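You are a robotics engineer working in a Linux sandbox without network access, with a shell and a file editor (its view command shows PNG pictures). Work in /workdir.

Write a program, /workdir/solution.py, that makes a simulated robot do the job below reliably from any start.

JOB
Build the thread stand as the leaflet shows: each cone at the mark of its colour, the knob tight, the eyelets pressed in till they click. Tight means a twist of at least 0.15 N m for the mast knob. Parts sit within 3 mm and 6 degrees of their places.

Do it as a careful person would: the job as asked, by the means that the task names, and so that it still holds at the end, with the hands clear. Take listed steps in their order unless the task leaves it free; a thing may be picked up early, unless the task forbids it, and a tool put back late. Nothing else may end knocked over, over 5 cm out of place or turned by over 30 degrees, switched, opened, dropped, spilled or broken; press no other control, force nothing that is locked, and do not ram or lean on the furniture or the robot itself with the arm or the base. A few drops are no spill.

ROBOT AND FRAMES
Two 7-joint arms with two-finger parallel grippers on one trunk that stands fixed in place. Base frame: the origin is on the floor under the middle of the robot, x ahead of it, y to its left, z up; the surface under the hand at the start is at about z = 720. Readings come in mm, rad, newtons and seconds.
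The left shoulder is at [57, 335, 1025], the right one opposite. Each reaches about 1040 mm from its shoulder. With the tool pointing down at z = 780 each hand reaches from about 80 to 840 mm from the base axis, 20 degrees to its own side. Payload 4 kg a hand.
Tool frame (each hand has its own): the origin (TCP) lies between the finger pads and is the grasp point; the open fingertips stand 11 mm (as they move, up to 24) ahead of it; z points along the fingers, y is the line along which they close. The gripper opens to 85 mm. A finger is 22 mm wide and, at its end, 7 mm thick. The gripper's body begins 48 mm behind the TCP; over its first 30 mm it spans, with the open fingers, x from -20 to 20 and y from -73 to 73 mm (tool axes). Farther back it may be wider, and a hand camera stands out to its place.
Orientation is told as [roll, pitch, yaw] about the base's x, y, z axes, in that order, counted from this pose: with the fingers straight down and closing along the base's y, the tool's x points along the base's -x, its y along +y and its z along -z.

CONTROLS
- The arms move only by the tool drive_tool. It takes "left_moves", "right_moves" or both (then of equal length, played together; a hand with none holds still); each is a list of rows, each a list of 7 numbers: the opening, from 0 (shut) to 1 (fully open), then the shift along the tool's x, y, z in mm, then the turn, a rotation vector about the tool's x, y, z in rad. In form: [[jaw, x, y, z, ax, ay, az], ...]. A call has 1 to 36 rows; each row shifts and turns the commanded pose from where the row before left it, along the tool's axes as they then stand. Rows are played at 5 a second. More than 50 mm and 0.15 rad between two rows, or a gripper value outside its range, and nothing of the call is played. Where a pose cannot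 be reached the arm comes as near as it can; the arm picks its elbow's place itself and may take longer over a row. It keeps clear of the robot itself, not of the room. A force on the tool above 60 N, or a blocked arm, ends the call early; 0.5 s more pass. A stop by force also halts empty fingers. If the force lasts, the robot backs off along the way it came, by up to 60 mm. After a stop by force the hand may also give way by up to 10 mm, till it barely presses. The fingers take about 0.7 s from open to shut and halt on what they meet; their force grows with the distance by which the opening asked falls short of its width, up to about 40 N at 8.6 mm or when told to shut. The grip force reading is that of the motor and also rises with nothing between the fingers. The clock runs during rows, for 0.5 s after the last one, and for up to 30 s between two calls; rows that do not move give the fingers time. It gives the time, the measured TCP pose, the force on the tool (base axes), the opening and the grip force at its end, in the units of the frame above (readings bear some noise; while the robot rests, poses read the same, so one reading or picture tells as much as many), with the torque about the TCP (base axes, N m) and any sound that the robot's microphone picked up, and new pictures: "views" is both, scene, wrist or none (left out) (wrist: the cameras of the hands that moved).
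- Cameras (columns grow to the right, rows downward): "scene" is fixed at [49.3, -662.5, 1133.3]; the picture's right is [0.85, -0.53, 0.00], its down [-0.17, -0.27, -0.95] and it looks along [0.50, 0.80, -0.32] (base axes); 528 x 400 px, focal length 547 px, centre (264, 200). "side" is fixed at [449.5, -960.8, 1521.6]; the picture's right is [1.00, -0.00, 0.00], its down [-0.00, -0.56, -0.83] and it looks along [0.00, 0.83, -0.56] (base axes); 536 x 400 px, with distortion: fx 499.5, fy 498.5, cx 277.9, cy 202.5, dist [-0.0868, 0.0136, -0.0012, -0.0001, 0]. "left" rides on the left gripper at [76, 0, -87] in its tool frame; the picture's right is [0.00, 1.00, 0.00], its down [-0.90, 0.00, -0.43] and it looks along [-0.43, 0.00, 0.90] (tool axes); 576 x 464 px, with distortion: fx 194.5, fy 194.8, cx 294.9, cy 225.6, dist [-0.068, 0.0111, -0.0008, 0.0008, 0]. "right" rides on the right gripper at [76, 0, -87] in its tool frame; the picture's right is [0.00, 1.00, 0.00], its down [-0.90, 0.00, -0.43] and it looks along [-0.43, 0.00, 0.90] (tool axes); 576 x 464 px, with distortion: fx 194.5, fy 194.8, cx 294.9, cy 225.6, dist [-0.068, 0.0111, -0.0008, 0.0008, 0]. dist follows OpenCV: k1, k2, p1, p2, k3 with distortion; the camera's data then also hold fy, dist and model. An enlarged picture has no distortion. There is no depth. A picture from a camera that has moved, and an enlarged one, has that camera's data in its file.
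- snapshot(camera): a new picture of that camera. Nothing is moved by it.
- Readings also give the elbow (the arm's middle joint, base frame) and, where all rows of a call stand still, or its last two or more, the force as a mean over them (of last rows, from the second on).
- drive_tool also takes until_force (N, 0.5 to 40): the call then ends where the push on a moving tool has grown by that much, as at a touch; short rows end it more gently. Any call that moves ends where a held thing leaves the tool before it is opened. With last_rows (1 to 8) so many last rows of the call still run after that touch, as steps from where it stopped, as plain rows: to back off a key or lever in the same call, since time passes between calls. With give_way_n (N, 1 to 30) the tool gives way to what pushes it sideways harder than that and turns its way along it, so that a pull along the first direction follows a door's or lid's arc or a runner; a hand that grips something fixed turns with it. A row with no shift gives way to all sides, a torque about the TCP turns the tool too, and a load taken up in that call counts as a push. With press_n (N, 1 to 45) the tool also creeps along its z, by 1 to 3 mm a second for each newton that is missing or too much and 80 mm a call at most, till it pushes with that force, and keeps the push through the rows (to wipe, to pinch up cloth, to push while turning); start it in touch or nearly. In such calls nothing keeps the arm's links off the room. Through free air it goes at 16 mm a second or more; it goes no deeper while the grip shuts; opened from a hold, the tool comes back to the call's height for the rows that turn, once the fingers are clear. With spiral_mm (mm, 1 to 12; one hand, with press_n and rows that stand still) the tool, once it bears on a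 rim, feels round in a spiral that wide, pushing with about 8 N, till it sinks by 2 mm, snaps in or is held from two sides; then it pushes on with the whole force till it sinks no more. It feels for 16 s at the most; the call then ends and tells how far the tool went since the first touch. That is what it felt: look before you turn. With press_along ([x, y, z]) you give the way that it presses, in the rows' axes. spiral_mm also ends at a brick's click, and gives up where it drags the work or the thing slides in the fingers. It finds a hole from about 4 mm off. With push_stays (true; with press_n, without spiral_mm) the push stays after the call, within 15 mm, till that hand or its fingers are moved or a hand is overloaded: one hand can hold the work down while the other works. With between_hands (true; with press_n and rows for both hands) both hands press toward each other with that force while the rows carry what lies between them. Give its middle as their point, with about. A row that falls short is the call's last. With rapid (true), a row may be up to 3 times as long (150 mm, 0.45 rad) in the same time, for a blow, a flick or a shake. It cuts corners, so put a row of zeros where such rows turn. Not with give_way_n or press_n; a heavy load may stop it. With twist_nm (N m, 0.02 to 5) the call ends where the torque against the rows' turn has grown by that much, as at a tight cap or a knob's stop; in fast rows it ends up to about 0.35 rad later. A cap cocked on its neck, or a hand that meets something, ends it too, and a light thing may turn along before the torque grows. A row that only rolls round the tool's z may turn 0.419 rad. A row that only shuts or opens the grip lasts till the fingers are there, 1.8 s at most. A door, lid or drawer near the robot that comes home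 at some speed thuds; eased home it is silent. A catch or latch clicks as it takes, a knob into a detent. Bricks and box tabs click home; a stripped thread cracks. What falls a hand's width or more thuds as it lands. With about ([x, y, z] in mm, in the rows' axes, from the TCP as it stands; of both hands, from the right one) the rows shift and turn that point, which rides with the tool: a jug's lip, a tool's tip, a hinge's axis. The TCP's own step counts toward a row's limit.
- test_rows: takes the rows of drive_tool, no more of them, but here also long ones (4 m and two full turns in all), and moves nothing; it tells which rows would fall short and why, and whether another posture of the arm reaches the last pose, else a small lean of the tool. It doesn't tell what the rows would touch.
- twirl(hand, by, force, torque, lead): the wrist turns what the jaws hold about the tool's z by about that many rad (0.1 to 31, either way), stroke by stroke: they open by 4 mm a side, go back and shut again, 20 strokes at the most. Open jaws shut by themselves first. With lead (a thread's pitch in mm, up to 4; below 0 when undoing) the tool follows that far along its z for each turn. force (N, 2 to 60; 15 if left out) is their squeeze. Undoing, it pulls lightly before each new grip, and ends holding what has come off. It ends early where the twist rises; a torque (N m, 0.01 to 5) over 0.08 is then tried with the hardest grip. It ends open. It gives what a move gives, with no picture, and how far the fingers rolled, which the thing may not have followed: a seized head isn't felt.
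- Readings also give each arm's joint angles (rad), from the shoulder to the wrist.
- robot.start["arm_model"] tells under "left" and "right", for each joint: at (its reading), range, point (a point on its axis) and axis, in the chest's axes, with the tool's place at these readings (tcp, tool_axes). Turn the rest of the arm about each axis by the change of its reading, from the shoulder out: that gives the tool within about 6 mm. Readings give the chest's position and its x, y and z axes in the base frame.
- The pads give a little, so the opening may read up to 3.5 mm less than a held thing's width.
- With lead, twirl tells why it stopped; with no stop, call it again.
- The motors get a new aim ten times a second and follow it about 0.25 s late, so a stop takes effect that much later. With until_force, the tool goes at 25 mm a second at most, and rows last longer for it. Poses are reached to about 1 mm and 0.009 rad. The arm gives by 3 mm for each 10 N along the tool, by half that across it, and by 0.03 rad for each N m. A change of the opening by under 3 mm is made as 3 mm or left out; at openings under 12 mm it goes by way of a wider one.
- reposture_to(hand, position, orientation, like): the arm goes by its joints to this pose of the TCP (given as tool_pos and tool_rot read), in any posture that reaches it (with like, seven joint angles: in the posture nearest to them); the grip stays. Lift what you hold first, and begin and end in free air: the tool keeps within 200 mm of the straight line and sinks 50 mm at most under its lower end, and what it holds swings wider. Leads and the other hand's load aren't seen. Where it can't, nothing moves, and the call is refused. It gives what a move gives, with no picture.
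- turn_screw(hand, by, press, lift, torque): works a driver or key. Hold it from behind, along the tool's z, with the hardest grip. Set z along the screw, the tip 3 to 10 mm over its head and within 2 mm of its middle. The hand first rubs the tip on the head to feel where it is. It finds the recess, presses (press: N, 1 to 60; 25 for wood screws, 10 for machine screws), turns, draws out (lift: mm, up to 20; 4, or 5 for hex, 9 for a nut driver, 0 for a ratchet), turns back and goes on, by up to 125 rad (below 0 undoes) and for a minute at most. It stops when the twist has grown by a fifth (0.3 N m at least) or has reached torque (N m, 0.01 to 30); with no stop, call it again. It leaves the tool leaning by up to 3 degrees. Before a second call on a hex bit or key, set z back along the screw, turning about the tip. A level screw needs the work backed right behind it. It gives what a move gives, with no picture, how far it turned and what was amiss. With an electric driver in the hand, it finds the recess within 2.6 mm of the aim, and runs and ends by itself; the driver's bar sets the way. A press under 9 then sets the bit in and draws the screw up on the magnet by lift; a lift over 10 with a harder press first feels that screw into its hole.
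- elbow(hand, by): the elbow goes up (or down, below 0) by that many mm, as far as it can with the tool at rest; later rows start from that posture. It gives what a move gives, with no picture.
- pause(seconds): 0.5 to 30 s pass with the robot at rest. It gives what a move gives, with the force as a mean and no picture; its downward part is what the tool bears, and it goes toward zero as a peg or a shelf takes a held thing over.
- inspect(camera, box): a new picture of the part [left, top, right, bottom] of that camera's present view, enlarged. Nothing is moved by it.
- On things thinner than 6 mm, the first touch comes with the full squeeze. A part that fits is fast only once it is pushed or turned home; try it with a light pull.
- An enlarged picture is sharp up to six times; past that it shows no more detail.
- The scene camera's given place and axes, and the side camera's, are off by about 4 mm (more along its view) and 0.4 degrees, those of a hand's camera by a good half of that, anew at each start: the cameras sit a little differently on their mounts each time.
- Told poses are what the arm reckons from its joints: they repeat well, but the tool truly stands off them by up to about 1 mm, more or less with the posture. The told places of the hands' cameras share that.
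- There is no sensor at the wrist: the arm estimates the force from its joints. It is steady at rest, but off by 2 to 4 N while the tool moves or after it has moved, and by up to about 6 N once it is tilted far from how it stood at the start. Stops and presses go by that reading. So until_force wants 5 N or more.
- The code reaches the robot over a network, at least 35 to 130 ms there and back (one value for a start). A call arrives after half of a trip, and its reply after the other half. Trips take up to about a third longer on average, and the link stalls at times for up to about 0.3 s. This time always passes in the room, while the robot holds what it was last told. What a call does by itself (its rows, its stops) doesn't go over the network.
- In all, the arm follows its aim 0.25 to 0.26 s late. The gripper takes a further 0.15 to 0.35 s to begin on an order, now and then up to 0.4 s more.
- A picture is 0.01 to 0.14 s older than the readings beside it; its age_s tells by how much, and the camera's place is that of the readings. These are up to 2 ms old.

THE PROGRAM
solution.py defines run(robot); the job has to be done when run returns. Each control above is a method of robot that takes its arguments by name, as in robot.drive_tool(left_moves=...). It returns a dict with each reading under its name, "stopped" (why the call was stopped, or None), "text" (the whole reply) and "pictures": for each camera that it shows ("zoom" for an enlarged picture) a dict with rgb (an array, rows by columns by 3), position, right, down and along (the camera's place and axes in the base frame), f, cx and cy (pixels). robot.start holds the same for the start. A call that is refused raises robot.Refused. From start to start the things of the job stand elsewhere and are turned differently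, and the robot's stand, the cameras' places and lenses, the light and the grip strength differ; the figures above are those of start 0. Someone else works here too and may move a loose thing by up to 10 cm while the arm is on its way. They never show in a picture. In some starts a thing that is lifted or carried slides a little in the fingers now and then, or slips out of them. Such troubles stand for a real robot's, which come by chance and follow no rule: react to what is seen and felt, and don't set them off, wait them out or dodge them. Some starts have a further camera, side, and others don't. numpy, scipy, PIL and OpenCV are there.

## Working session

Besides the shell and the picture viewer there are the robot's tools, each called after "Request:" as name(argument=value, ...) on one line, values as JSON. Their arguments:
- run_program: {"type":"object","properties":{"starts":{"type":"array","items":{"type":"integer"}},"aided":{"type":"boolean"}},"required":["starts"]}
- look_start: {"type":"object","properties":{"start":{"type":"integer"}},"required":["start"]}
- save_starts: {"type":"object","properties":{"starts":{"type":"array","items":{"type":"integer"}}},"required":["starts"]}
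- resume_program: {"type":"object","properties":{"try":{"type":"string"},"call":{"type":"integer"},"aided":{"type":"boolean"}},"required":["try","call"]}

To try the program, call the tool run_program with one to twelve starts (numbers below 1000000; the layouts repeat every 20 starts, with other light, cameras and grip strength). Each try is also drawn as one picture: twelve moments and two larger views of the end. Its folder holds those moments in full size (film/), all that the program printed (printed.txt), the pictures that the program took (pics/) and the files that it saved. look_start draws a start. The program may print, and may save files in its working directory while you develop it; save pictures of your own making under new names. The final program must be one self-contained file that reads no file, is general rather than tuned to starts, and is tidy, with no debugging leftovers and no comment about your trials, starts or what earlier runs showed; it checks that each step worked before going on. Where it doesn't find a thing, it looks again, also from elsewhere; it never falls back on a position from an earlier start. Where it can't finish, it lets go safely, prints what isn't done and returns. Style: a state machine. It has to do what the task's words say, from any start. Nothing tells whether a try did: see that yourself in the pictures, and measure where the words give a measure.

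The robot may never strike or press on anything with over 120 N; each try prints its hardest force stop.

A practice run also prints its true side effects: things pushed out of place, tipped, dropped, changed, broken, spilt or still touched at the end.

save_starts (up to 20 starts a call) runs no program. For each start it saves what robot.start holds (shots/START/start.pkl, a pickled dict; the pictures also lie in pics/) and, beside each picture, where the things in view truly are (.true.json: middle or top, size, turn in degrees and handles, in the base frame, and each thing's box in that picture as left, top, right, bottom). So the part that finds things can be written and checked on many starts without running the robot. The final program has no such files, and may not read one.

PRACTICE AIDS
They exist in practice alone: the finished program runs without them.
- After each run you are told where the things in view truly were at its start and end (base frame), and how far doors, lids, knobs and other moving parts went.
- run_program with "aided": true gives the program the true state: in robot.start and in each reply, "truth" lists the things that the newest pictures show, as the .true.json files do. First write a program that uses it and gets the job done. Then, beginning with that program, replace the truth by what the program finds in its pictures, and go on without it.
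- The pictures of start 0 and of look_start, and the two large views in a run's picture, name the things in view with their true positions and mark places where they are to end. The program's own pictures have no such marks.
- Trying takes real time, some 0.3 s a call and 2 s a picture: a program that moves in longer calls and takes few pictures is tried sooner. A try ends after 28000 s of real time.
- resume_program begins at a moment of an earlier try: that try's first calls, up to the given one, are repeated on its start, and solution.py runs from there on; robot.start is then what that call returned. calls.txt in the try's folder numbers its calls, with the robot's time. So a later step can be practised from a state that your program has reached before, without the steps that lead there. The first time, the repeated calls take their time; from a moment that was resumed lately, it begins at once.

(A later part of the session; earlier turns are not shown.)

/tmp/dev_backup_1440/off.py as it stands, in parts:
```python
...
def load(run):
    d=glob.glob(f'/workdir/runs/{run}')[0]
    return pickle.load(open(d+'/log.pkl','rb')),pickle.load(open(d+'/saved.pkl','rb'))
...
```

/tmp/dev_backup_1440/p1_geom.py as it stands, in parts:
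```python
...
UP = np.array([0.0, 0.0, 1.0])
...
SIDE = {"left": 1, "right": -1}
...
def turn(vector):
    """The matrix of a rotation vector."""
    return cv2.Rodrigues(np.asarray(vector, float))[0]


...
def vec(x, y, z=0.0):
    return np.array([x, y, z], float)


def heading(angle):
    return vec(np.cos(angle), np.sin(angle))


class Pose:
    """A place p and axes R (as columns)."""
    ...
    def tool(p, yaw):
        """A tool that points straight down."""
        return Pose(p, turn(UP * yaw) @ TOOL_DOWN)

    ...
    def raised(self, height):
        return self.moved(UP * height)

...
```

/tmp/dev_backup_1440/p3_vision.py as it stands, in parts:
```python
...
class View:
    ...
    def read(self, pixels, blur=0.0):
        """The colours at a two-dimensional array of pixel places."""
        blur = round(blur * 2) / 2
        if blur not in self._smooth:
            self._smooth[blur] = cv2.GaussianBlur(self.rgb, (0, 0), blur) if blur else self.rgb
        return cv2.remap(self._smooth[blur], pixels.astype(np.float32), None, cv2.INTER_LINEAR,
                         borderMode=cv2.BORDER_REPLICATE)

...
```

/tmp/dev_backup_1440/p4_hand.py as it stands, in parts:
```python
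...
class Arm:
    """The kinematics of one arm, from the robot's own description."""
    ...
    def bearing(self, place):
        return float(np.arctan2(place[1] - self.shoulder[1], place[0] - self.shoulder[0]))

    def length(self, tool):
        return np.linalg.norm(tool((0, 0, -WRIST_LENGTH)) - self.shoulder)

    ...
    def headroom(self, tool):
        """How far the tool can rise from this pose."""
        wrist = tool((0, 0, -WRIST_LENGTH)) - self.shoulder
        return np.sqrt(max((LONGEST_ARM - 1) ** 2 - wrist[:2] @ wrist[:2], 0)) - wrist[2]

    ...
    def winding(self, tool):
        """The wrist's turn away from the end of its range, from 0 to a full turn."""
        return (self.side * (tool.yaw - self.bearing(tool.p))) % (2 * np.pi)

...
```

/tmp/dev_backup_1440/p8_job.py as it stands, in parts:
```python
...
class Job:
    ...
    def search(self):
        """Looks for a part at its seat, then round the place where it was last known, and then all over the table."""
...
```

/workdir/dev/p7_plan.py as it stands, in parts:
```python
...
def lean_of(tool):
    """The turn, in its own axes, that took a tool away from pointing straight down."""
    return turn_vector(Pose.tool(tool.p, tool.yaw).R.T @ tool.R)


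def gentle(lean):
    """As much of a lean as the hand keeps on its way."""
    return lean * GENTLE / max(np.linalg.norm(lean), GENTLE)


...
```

Request:
run_program(starts=[0,1,2,3])

```text
start 0: the program ran to its end; ended at 60 s after 706 calls; force stops 0; side effects: none; picture: runs/018_start0/film.png
truly, at the start (base frame, mm): thread stand base middle [490.0, 108.0, 762.0], turned -95.0 degrees; rubber pad middle [341.0, 389.0, 724.0], turned 94.0 degrees; cone holder middle [356.0, -166.0, 740.0], turned -139.0 degrees; blue thread cone middle [445.0, 383.0, 774.0], turned -111.0 degrees; rubber pad middle [363.0, 288.0, 724.0], turned -96.0 degrees; cone holder middle [252.0, 234.0, 740.0], turned 179.0 degrees; red thread cone middle [535.0, 371.0, 774.0], turned -94.0 degrees; rubber pad middle [255.0, 331.0, 724.0], turned 74.0 degrees; cone holder middle [697.0, -138.0, 740.0], turned -81.0 degrees; yellow thread cone middle [485.0, 288.0, 774.0], turned -107.0 degrees; lower mast middle [476.0, -90.0, 787.0], turned -94.0 degrees; mast coupler middle [355.0, -22.0, 752.0], turned 27.0 degrees; threaded mast middle [522.0, -93.0, 798.0], turned -94.0 degrees; guide arm middle [344.0, 130.0, 730.0], turned 78.0 degrees; mast knob middle [434.0, -202.0, 727.0], turned 111.0 degrees; thread eyelet middle [365.0, -82.0, 752.0], turned -94.0 degrees
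truly, at the end (base frame, mm): thread stand base middle [490.0, 108.0, 762.0], turned -95.0 degrees; rubber pad middle [341.0, 389.0, 724.0], turned 94.0 degrees; cone holder middle [356.0, -166.0, 740.0], turned -139.0 degrees; blue thread cone middle [445.0, 383.0, 774.0], turned -111.0 degrees; rubber pad middle [363.0, 288.0, 724.0], turned -96.0 degrees; cone holder middle [252.0, 234.0, 740.0], turned 179.0 degrees; red thread cone middle [535.0, 371.0, 774.0], turned -94.0 degrees; rubber pad middle [255.0, 331.0, 724.0], turned 74.0 degrees; cone holder middle [697.0, -138.0, 740.0], turned -81.0 degrees; yellow thread cone middle [485.0, 288.0, 774.0], turned -107.0 degrees; lower mast middle [476.0, -90.0, 787.0], turned -94.0 degrees; mast coupler middle [355.0, -22.0, 752.0], turned 27.0 degrees; threaded mast middle [522.0, -93.0, 798.0], turned -94.0 degrees; guide arm middle [344.0, 130.0, 730.0], turned 78.0 degrees; mast knob middle [434.0, -202.0, 727.0], turned 111.0 degrees; thread eyelet middle [365.0, -82.0, 752.0], turned -94.0 degrees
{'stopped': None, 'text': 'left hand would fall short: row 10, 11, 12, 24, 25, 26 (row 10: joint 6 at its end (1 is at the shoulder); short by 20.0 mm and 0.157 rad; another posture of the arm reaches the last pose)', 'left hand would fall short': 'row 10, 11, 12, 24, 25, 26 (row 10: joint 6 at its end (1 is at the shoulder); short by 20.0 mm and 0.157 rad; another posture of the arm reaches the last pose)'} 1.8
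{'stopped': None, 'text': 'every row is in reach', 'every row is in reach': ''} 0.3
{'stopped': None, 'text': 'every row is in reach', 'every row is in reach': ''} 0.3
{'stopped': None, 'text': 'every row is in reach', 'every row is in reach': ''} 0.4
700

start 1: the program ran to its end; ended at 93 s after 706 calls; force stops 0; side effects: none; picture: runs/018_start1/film.png
truly, at the start (base frame, mm): thread stand base middle [588.0, -80.0, 762.0], turned -90.0 degrees; rubber pad middle [353.0, 12.0, 724.0], turned 84.0 degrees; cone holder middle [394.0, -402.0, 740.0], turned -60.0 degrees; blue thread cone middle [552.0, 178.0, 774.0], turned -96.0 degrees; rubber pad middle [503.0, 94.0, 724.0], turned -122.0 degrees; cone holder middle [348.0, -64.0, 740.0], turned 173.0 degrees; red thread cone middle [625.0, 190.0, 774.0], turned -89.0 degrees; rubber pad middle [402.0, 162.0, 724.0], turned -81.0 degrees; cone holder middle [392.0, -303.0, 740.0], turned -111.0 degrees; yellow thread cone middle [619.0, 105.0, 774.0], turned -92.0 degrees; lower mast middle [580.0, -243.0, 787.0], turned -89.0 degrees; mast coupler middle [547.0, -361.0, 752.0], turned -128.0 degrees; threaded mast middle [626.0, -243.0, 798.0], turned -89.0 degrees; guide arm middle [460.0, -76.0, 730.0], turned -91.0 degrees; mast knob middle [651.0, -354.0, 727.0], turned -25.0 degrees; thread eyelet middle [468.0, -244.0, 752.0], turned -89.0 degrees
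truly, at the end (base frame, mm): thread stand base middle [588.0, -80.0, 762.0], turned -90.0 degrees; rubber pad middle [353.0, 12.0, 724.0], turned 84.0 degrees; cone holder middle [394.0, -402.0, 740.0], turned -60.0 degrees; blue thread cone middle [552.0, 178.0, 774.0], turned -96.0 degrees; rubber pad middle [503.0, 94.0, 724.0], turned -122.0 degrees; cone holder middle [348.0, -64.0, 740.0], turned 173.0 degrees; red thread cone middle [625.0, 190.0, 774.0], turned -89.0 degrees; rubber pad middle [402.0, 162.0, 724.0], turned -81.0 degrees; cone holder middle [392.0, -303.0, 740.0], turned -111.0 degrees; yellow thread cone middle [619.0, 105.0, 774.0], turned -92.0 degrees; lower mast middle [580.0, -243.0, 787.0], turned -89.0 degrees; mast coupler middle [547.0, -361.0, 752.0], turned -128.0 degrees; threaded mast middle [626.0, -243.0, 798.0], turned -89.0 degrees; guide arm middle [460.0, -76.0, 730.0], turned -91.0 degrees; mast knob middle [651.0, -354.0, 727.0], turned -25.0 degrees; thread eyelet middle [468.0, -244.0, 752.0], turned -89.0 degrees
{'stopped': None, 'text': 'every row is in reach', 'every row is in reach': ''} 0.8
{'stopped': None, 'text': 'every row is in reach', 'every row is in reach': ''} 0.6
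{'stopped': None, 'text': 'every row is in reach', 'every row is in reach': ''} 2.7
{'stopped': None, 'text': 'every row is in reach', 'every row is in reach': ''} 1.9
700

start 2: the program ran to its end; ended at 89 s after 706 calls; force stops 0; side effects: none; picture: runs/018_start2/film.png
truly, at the start (base frame, mm): thread stand base middle [495.0, -74.0, 762.0], turned -88.0 degrees; rubber pad middle [336.0, 178.0, 724.0], turned 177.0 degrees; cone holder middle [299.0, -353.0, 740.0], turned -132.0 degrees; blue thread cone middle [438.0, 163.0, 774.0], turned -110.0 degrees; rubber pad middle [332.0, 72.0, 724.0], turned 126.0 degrees; cone holder middle [274.0, -156.0, 740.0], turned -126.0 degrees; red thread cone middle [531.0, 177.0, 774.0], turned -93.0 degrees; rubber pad middle [253.0, 167.0, 724.0], turned 23.0 degrees; cone holder middle [303.0, -275.0, 740.0], turned -94.0 degrees; yellow thread cone middle [549.0, 99.0, 774.0], turned -89.0 degrees; lower mast middle [502.0, -300.0, 787.0], turned -104.0 degrees; mast coupler middle [371.0, -213.0, 752.0], turned -115.0 degrees; threaded mast middle [547.0, -311.0, 798.0], turned -104.0 degrees; guide arm middle [362.0, -82.0, 730.0], turned -91.0 degrees; mast knob middle [580.0, -400.0, 727.0], turned 26.0 degrees; thread eyelet middle [393.0, -274.0, 752.0], turned -104.0 degrees
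truly, at the end (base frame, mm): thread stand base middle [495.0, -74.0, 762.0], turned -88.0 degrees; rubber pad middle [336.0, 178.0, 724.0], turned 177.0 degrees; cone holder middle [299.0, -353.0, 740.0], turned -132.0 degrees; blue thread cone middle [438.0, 163.0, 774.0], turned -110.0 degrees; rubber pad middle [332.0, 72.0, 724.0], turned 126.0 degrees; cone holder middle [274.0, -156.0, 740.0], turned -126.0 degrees; red thread cone middle [531.0, 177.0, 774.0], turned -93.0 degrees; rubber pad middle [253.0, 167.0, 724.0], turned 23.0 degrees; cone holder middle [303.0, -275.0, 740.0], turned -94.0 degrees; yellow thread cone middle [549.0, 99.0, 774.0], turned -89.0 degrees; lower mast middle [502.0, -300.0, 787.0], turned -104.0 degrees; mast coupler middle [371.0, -213.0, 752.0], turned -115.0 degrees; threaded mast middle [547.0, -311.0, 798.0], turned -104.0 degrees; guide arm middle [362.0, -82.0, 730.0], turned -91.0 degrees; mast knob middle [580.0, -400.0, 727.0], turned 26.0 degrees; thread eyelet middle [393.0, -274.0, 752.0], turned -104.0 degrees
{'stopped': None, 'text': 'every row is in reach', 'every row is in reach': ''} 0.8
{'stopped': None, 'text': 'every row is in reach', 'every row is in reach': ''} 2.9
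{'stopped': None, 'text': 'every row is in reach', 'every row is in reach': ''} 0.3
{'stopped': None, 'text': 'every row is in reach', 'every row is in reach': ''} 0.3
700

start 3: the program ran to its end; ended at 98 s after 699 calls; force stops 0; side effects: none; picture: runs/018_start3/film.png
truly, at the start (base frame, mm): thread stand base middle [498.0, 72.0, 762.0], turned -90.0 degrees; rubber pad middle [292.0, 322.0, 724.0], turned -120.0 degrees; cone holder middle [499.0, -202.0, 740.0], turned 109.0 degrees; blue thread cone middle [384.0, 227.0, 774.0], turned -109.0 degrees; rubber pad middle [248.0, 120.0, 724.0], turned -38.0 degrees; cone holder middle [565.0, -245.0, 740.0], turned 68.0 degrees; red thread cone middle [646.0, 343.0, 774.0], turned 115.0 degrees; rubber pad middle [280.0, 234.0, 724.0], turned -2.0 degrees; cone holder middle [276.0, -252.0, 740.0], turned -68.0 degrees; yellow thread cone middle [498.0, 269.0, 774.0], turned -113.0 degrees; lower mast middle [469.0, -105.0, 787.0], turned -95.0 degrees; mast coupler middle [459.0, -267.0, 752.0], turned -135.0 degrees; threaded mast middle [515.0, -109.0, 798.0], turned -95.0 degrees; guide arm middle [354.0, 75.0, 730.0], turned -98.0 degrees; mast knob middle [639.0, -197.0, 727.0], turned 47.0 degrees; thread eyelet middle [357.0, -95.0, 752.0], turned -95.0 degrees
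truly, at the end (base frame, mm): thread stand base middle [498.0, 72.0, 762.0], turned -90.0 degrees; rubber pad middle [292.0, 322.0, 724.0], turned -120.0 degrees; cone holder middle [499.0, -202.0, 740.0], turned 109.0 degrees; blue thread cone middle [384.0, 227.0, 774.0], turned -109.0 degrees; rubber pad middle [248.0, 120.0, 724.0], turned -38.0 degrees; cone holder middle [565.0, -245.0, 740.0], turned 68.0 degrees; red thread cone middle [646.0, 343.0, 774.0], turned 115.0 degrees; rubber pad middle [280.0, 234.0, 724.0], turned -2.0 degrees; cone holder middle [276.0, -252.0, 740.0], turned -68.0 degrees; yellow thread cone middle [498.0, 269.0, 774.0], turned -113.0 degrees; lower mast middle [469.0, -105.0, 787.0], turned -95.0 degrees; mast coupler middle [459.0, -267.0, 752.0], turned -135.0 degrees; threaded mast middle [515.0, -109.0, 798.0], turned -95.0 degrees; guide arm middle [354.0, 75.0, 730.0], turned -98.0 degrees; mast knob middle [639.0, -197.0, 727.0], turned 47.0 degrees; thread eyelet middle [357.0, -95.0, 752.0], turned -95.0 degrees
{'stopped': None, 'text': 'every row is in reach', 'every row is in reach': ''} 0.7
{'stopped': None, 'text': 'every row is in reach', 'every row is in reach': ''} 0.5
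{'stopped': None, 'text': 'every row is in reach', 'every row is in reach': ''} 0.5
{'stopped': None, 'text': 'every row is in reach', 'every row is in reach': ''} 0.4
693
```

```bash
cd /workdir/dev; cat > t7.py <<'E'
exec(open('off.py').read())
import re,collections
D=[]
for s in range(4):
    st=pickle.load(open(f'/workdir/shots/{s}/start.pkl','rb')); chest=Pose(st['chest position'],np.array(st['chest axes']).T)
    for h,p,R,n,t in pickle.load(open(f'/workdir/runs/018_start{s}/out.pkl','rb')):
        arm=Arm(st['arm_model'][h],chest,SIDE[h]); tool=Pose(p,R); W=tool((0,0,-309)); d=R[:,2]
        lean=np.degrees(np.pi-tool.tilt); r=heading(arm.bearing(p)); out=np.degrees(np.arctan2(SIDE[h]*np.cross(r,d)[2],r@d))
        m=re.search(r'row ([\d, ]+) \(row \d+: (.*?); short by ([\d.]+) mm and ([\d.]+)',t)
        why='' if 'every row' in t else (m.group(2)[:22] if m else t[:60])
        D.append(dict(h=h,p=p,W=W,lean=round(lean),out=out,wind=np.degrees(arm.winding(tool)),L=arm.length(tool),why=why,rows=m and m.group(1),n=n,t=t,y=SIDE[h]*p[1],Wy=SIDE[h]*W[1],tool=tool,arm=arm))
if __name__=='__main__':
    print(collections.Counter(d['why'] for d in D))
    for why in set(d['why'] for d in D)-{''}:
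        E=[d for d in D if d['why']==why]; print('==',why,len(E))
        for d in E[:14]: print(d['h'][0],d['p'].round(),'W',d['W'].round(),'lean',d['lean'],f"out {d['out']:.0f} wind {d['wind']:.0f} L {d['L']:.0f}",d['n'],d['rows'] and d['rows'][:40],re.findall(r'short by.*?rad',d['t'])[:1])
E
python3 t7.py
```

```text
Counter({'': 2642, 'joint 6 at its end (1 ': 115, 'the arm would meet the': 31, 'joint 3, 6 at its end ': 2, 'joint 6, 7 at its end ': 2, 'joint 1, 6 at its end ': 1})
== joint 3, 6 at its end  2
r [248.  38. 745.] W [340. 290. 900.] lean 60 out 173 wind 173 L 691 17 19 ['short by 32.0 mm and 0.0 rad']
l [533. 436. 820.] W [ 751.  423. 1038.] lean 45 out 164 wind 164 L 697 17 19, 20 ['short by 32.0 mm and 0.0 rad']
== joint 6, 7 at its end  2
l [374.  83. 775.] W [106.  71. 930.] lean 60 out 41 wind 221 L 280 17 17, 18, 19 ['short by 19.0 mm and 0.052 rad']
l [334.  34. 745.] W [ 66.  36. 900.] lean 60 out 47 wind 227 L 320 17 17, 18, 19 ['short by 30.0 mm and 0.07 rad']
== joint 6 at its end (1  115
l [647. 429. 775.] W [ 747.  547. 1043.] lean 30 out -140 wind 220 L 720 17 10, 11, 12, 24, 25, 26 ['short by 20.0 mm and 0.157 rad']
l [622. 175. 745.] W [ 765.  231. 1013.] lean 30 out -143 wind 37 L 712 17 9, 10, 26, 27 ['short by 31.0 mm and 0.052 rad']
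r [ 554. -179.  775.] W [ 668.  -73. 1043.] lean 30 out 154 wind 334 L 660 17 21 ['short by 21.0 mm and 0.0 rad']
l [340. -78. 775.] W [ 460. -175. 1043.] lean 30 out -164 wind 16 L 645 17 24 ['short by 6.0 mm and 0.017 rad']
r [312.  36. 745.] W [545. 169. 900.] lean 60 out -154 wind 206 L 706 17 17, 18, 19 ['short by 14.0 mm and 0.035 rad']
l [514. -20. 745.] W [ 525. -174. 1013.] lean 30 out 132 wind 312 L 686 17 14, 21 ['short by 7.0 mm and 0.035 rad']
l [455.  48. 745.] W [ 583.  -37. 1013.] lean 30 out -178 wind 182 L 639 17 12, 23 ['short by 5.0 mm and 0.017 rad']
r [ 453. -144.  745.] W [702. -46. 900.] lean 60 out -176 wind 184 L 712 17 16, 17, 18, 19, 20 ['short by 18.0 mm and 0.052 rad']
r [ 494. -426.  820.] W [ 755. -365.  974.] lean 60 out 154 wind 154 L 697 17 16, 17, 18, 19, 20 ['short by 34.0 mm and 0.105 rad']
r [515. 111. 775.] W [ 658.   54. 1043.] lean 30 out -114 wind 246 L 711 17 11, 25 ['short by 24.0 mm and 0.087 rad']
r [ 597. -371.  745.] W [ 707. -480. 1013.] lean 30 out -140 wind 220 L 664 17 12, 23, 24 ['short by 10.0 mm and 0.087 rad']
l [666.  22. 745.] W [ 739.  158. 1013.] lean 30 out -91 wind 269 L 700 17 26 ['short by 11.0 mm and 0.035 rad']
l [564. 243. 820.] W [ 718.  261. 1088.] lean 30 out -163 wind 197 L 664 17 13, 14, 21, 22 ['short by 14.0 mm and 0.087 rad']
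r [493.  47. 745.] W [ 509.  201. 1013.] lean 30 out 137 wind 137 L 695 17 10, 11, 12, 23, 24, 25 ['short by 14.0 mm and 0.017 rad']
== joint 1, 6 at its end  1
l [544. 312. 820.] W [ 697.  295. 1088.] lean 30 out 176 wind 176 L 641 17 22 ['short by 6.0 mm and 0.0 rad']
== the arm would meet the 31
l [ 411. -142.  820.] W [ 263. -365.  974.] lean 60 out 110 wind 290 L 725 17 16, 17, 18, 19, 20 ['short by 43.0 mm and 0.14 rad']
l [ 288. -193.  820.] W [  93. -291. 1038.] lean 45 out 93 wind 273 L 622 17 17, 18, 19 ['short by 32.0 mm and 0.052 rad']
l [ 249. -184.  745.] W [ 152. -380.  963.] lean 45 out 133 wind 133 L 718 17 16, 17, 18, 19 ['short by 6.0 mm and 0.0 rad']
l [ 279. -127.  820.] W [ 103. -256. 1038.] lean 45 out 101 wind 281 L 587 17 17, 18, 19 ['short by 6.0 mm and 0.017 rad']
l [ 250. -138.  775.] W [  72. -265.  993.] lean 45 out 103 wind 103 L 596 17 16, 17, 18, 19 ['short by 3.0 mm and 0.0 rad']
r [404. 183. 745.] W [272. 357. 963.] lean 45 out 109 wind 289 L 721 17 15, 16, 17, 18, 19, 20, 21 ['short by 18.0 mm and 0.035 rad']
l [328. 177. 745.] W [149.  52. 963.] lean 45 out 65 wind 245 L 298 17 18 ['short by 14.0 mm and 0.0 rad']
r [496. 169. 745.] W [274. 318. 900.] lean 60 out 83 wind 263 L 694 17 20, 21, 22 ['short by 21.0 mm and 0.052 rad']
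r [253. -67. 745.] W [ 11.  47. 900.] lean 60 out 79 wind 259 L 401 17 17, 18, 19 ['short by 15.0 mm and 0.035 rad']
r [231. -17. 745.] W [ 93. 212. 900.] lean 60 out 120 wind 120 L 557 17 18 ['short by 33.0 mm and 0.0 rad']
r [261. 111. 745.] W [ -4. 148. 900.] lean 60 out 73 wind 253 L 498 17 18 ['short by 3.0 mm and 0.0 rad']
r [259. -85. 745.] W [ 57.  91. 900.] lean 60 out 92 wind 92 L 439 17 18 ['short by 33.0 mm and 0.0 rad']
l [ 283. -191.  775.] W [  80. -272.  993.] lean 45 out 89 wind 89 L 603 17 16, 17, 18, 19 ['short by 14.0 mm and 0.017 rad']
r [272. 112. 745.] W [316. 327. 963.] lean 45 out 166 wind 166 L 707 17 15, 16, 17, 18, 19, 20 ['short by 33.0 mm and 0.052 rad']
```

```bash
cd /workdir/dev; cat > /tmp/a.py <<'E'
exec(open('/workdir/dev/t7.py').read().split("if __name__")[0])
def bend(arm,tool):
    reach=tool((0,0,-309))-arm.shoulder; L=np.linalg.norm(reach); al=reach/L; up=UP-al*al[2]; up/=np.linalg.norm(up)
    c=np.clip((L*L+315**2-421**2)/(2*L*315),-1,1); f=c*al-np.sqrt(1-c*c)*up
    return np.degrees(np.arccos(f@tool.R[:,2])), np.degrees(np.arccos(al@tool.R[:,2]))
for d in D:
    t=d['tool']; arm=d['arm']
    e=Pose.tool(vec(*t.p[:2],1060),t.yaw)@Pose(R=turn(gentle(lean_of(t)))); e=e.raised(min(0,arm.headroom(e)))
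    d['b0']=max(bend(arm,t)[0],bend(arm,t.raised(84))[0]); d['b1']=bend(arm,e)[0]
    d['near']=d['rows'] and any(abs(int(r)-18.5)<1 for r in d['rows'].split(','))
J=[d for d in D if 'meet' not in d['why']]
for key in('b0','b1'):
  for lo in range(80,140,4):
    E=[d for d in J if lo<=d[key]<lo+4]; print(key,lo,len(E),sum(bool(d['why']) for d in E),sum(bool(d['near']) for d in E))
print([(d['W'][0].round(),d['Wy'].round(),d['W'][2].round()) for d in D if 'meet' in d['why'] or '6, 7' in d['why']].__repr__().replace('np.float64',''))
for x0,y0 in((170,-150),(200,-150),(170,-200)):
  E=[d for d in D if (d['W'][0]>x0 or d['Wy']>250) and d['Wy']>y0 and d['b0']<108 and d['b1']<112]; print(x0,y0,len(E),sum(bool(d['why']) for d in E))
  for d in E:
    if d['why'] and x0==170 and y0==-150: print(d['h'][0],d['p'].round(),'W',d['W'].round(),'lean',d['lean'],f"out {d['out']:.0f} wind {d['wind']:.0f} L {d['L']:.0f} b {d['b0']:.0f} {d['b1']:.0f}",d['t'][27:130])
E
python3 /tmp/a.py
```

```text
b0 80 147 0 0
b0 84 123 1 0
b0 88 101 4 0
b0 92 105 12 0
b0 96 94 17 0
b0 100 72 10 0
b0 104 55 12 2
b0 108 52 15 0
b0 112 33 5 1
b0 116 17 6 0
b0 120 23 22 22
b0 124 9 9 9
b0 128 3 3 3
b0 132 2 2 2
b0 136 0 0 0
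b1 80 191 0 0
b1 84 195 0 0
b1 88 182 0 0
b1 92 256 0 0
b1 96 234 0 0
b1 100 179 2 0
b1 104 142 1 1
b1 108 99 27 25
b1 112 62 6 3
b1 116 40 22 3
b1 120 41 40 5
b1 124 17 17 2
b1 128 3 3 0
b1 132 0 0 0
b1 136 0 0 0
[((263.0), (-365.0), (974.0)), ((93.0), (-291.0), (1038.0)), ((152.0), (-380.0), (963.0)), ((103.0), (-256.0), (1038.0)), ((72.0), (-265.0), (993.0)), ((272.0), (-357.0), (963.0)), ((149.0), (52.0), (963.0)), ((274.0), (-318.0), (900.0)), ((11.0), (-47.0), (900.0)), ((93.0), (-212.0), (900.0)), ((-4.0), (-148.0), (900.0)), ((57.0), (-91.0), (900.0)), ((80.0), (-272.0), (993.0)), ((316.0), (-327.0), (963.0)), ((163.0), (-302.0), (963.0)), ((44.0), (-228.0), (900.0)), ((158.0), (-314.0), (1043.0)), ((296.0), (-328.0), (900.0)), ((41.0), (-53.0), (900.0)), ((196.0), (48.0), (993.0)), ((136.0), (-351.0), (974.0)), ((312.0), (-346.0), (930.0)), ((106.0), (71.0), (930.0)), ((83.0), (-264.0), (963.0)), ((66.0), (36.0), (900.0)), ((110.0), (-263.0), (930.0)), ((255.0), (-359.0), (1038.0)), ((160.0), (77.0), (963.0)), ((132.0), (-270.0), (930.0)), ((200.0), (50.0), (963.0)), ((30.0), (-265.0), (974.0)), ((-11.0), (-95.0), (900.0)), ((50.0), (-301.0), (974.0))]
170 -150 2230 6
r [515. 111. 775.] W [ 658.   54. 1043.] lean 30 out -114 wind 246 L 711 b 101 109 : row 11, 25 (row 11: joint 6 at its end (1 is at the shoulder); short by 24.0 mm and 0.087 rad; anothe
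l [666.  22. 745.] W [ 739.  158. 1013.] lean 30 out -91 wind 269 L 700 b 85 101  row 26 (row 26: joint 6 at its end (1 is at the shoulder); short by 11.0 mm and 0.035 rad; another pos
r [553. 117. 745.] W [ 672.   19. 1013.] lean 30 out -98 wind 262 L 704 b 89 104 : row 10 (row 10: joint 6 at its end (1 is at the shoulder); short by 7.0 mm and 0.035 rad; another pos
l [273. 252. 775.] W [196.  48. 993.] lean 45 out 89 wind 269 L 315 b 57 84  row 17, 18, 19 (row 17: the arm would meet the robot's body; short by 16.0 mm and 0.017 rad; another p
r [ 394. -150.  745.] W [200. -50. 963.] lean 45 out 56 wind 236 L 319 b 46 66 : row 18 (row 18: the arm would meet the robot's body; short by 15.0 mm and 0.0 rad; another posture of
l [672. 162. 745.] W [ 753.  294. 1013.] lean 30 out -106 wind 254 L 694 b 90 110  row 10, 25 (row 10: joint 6 at its end (1 is at the shoulder); short by 16.0 mm and 0.105 rad; another
200 -150 2191 5
170 -200 2312 6
```

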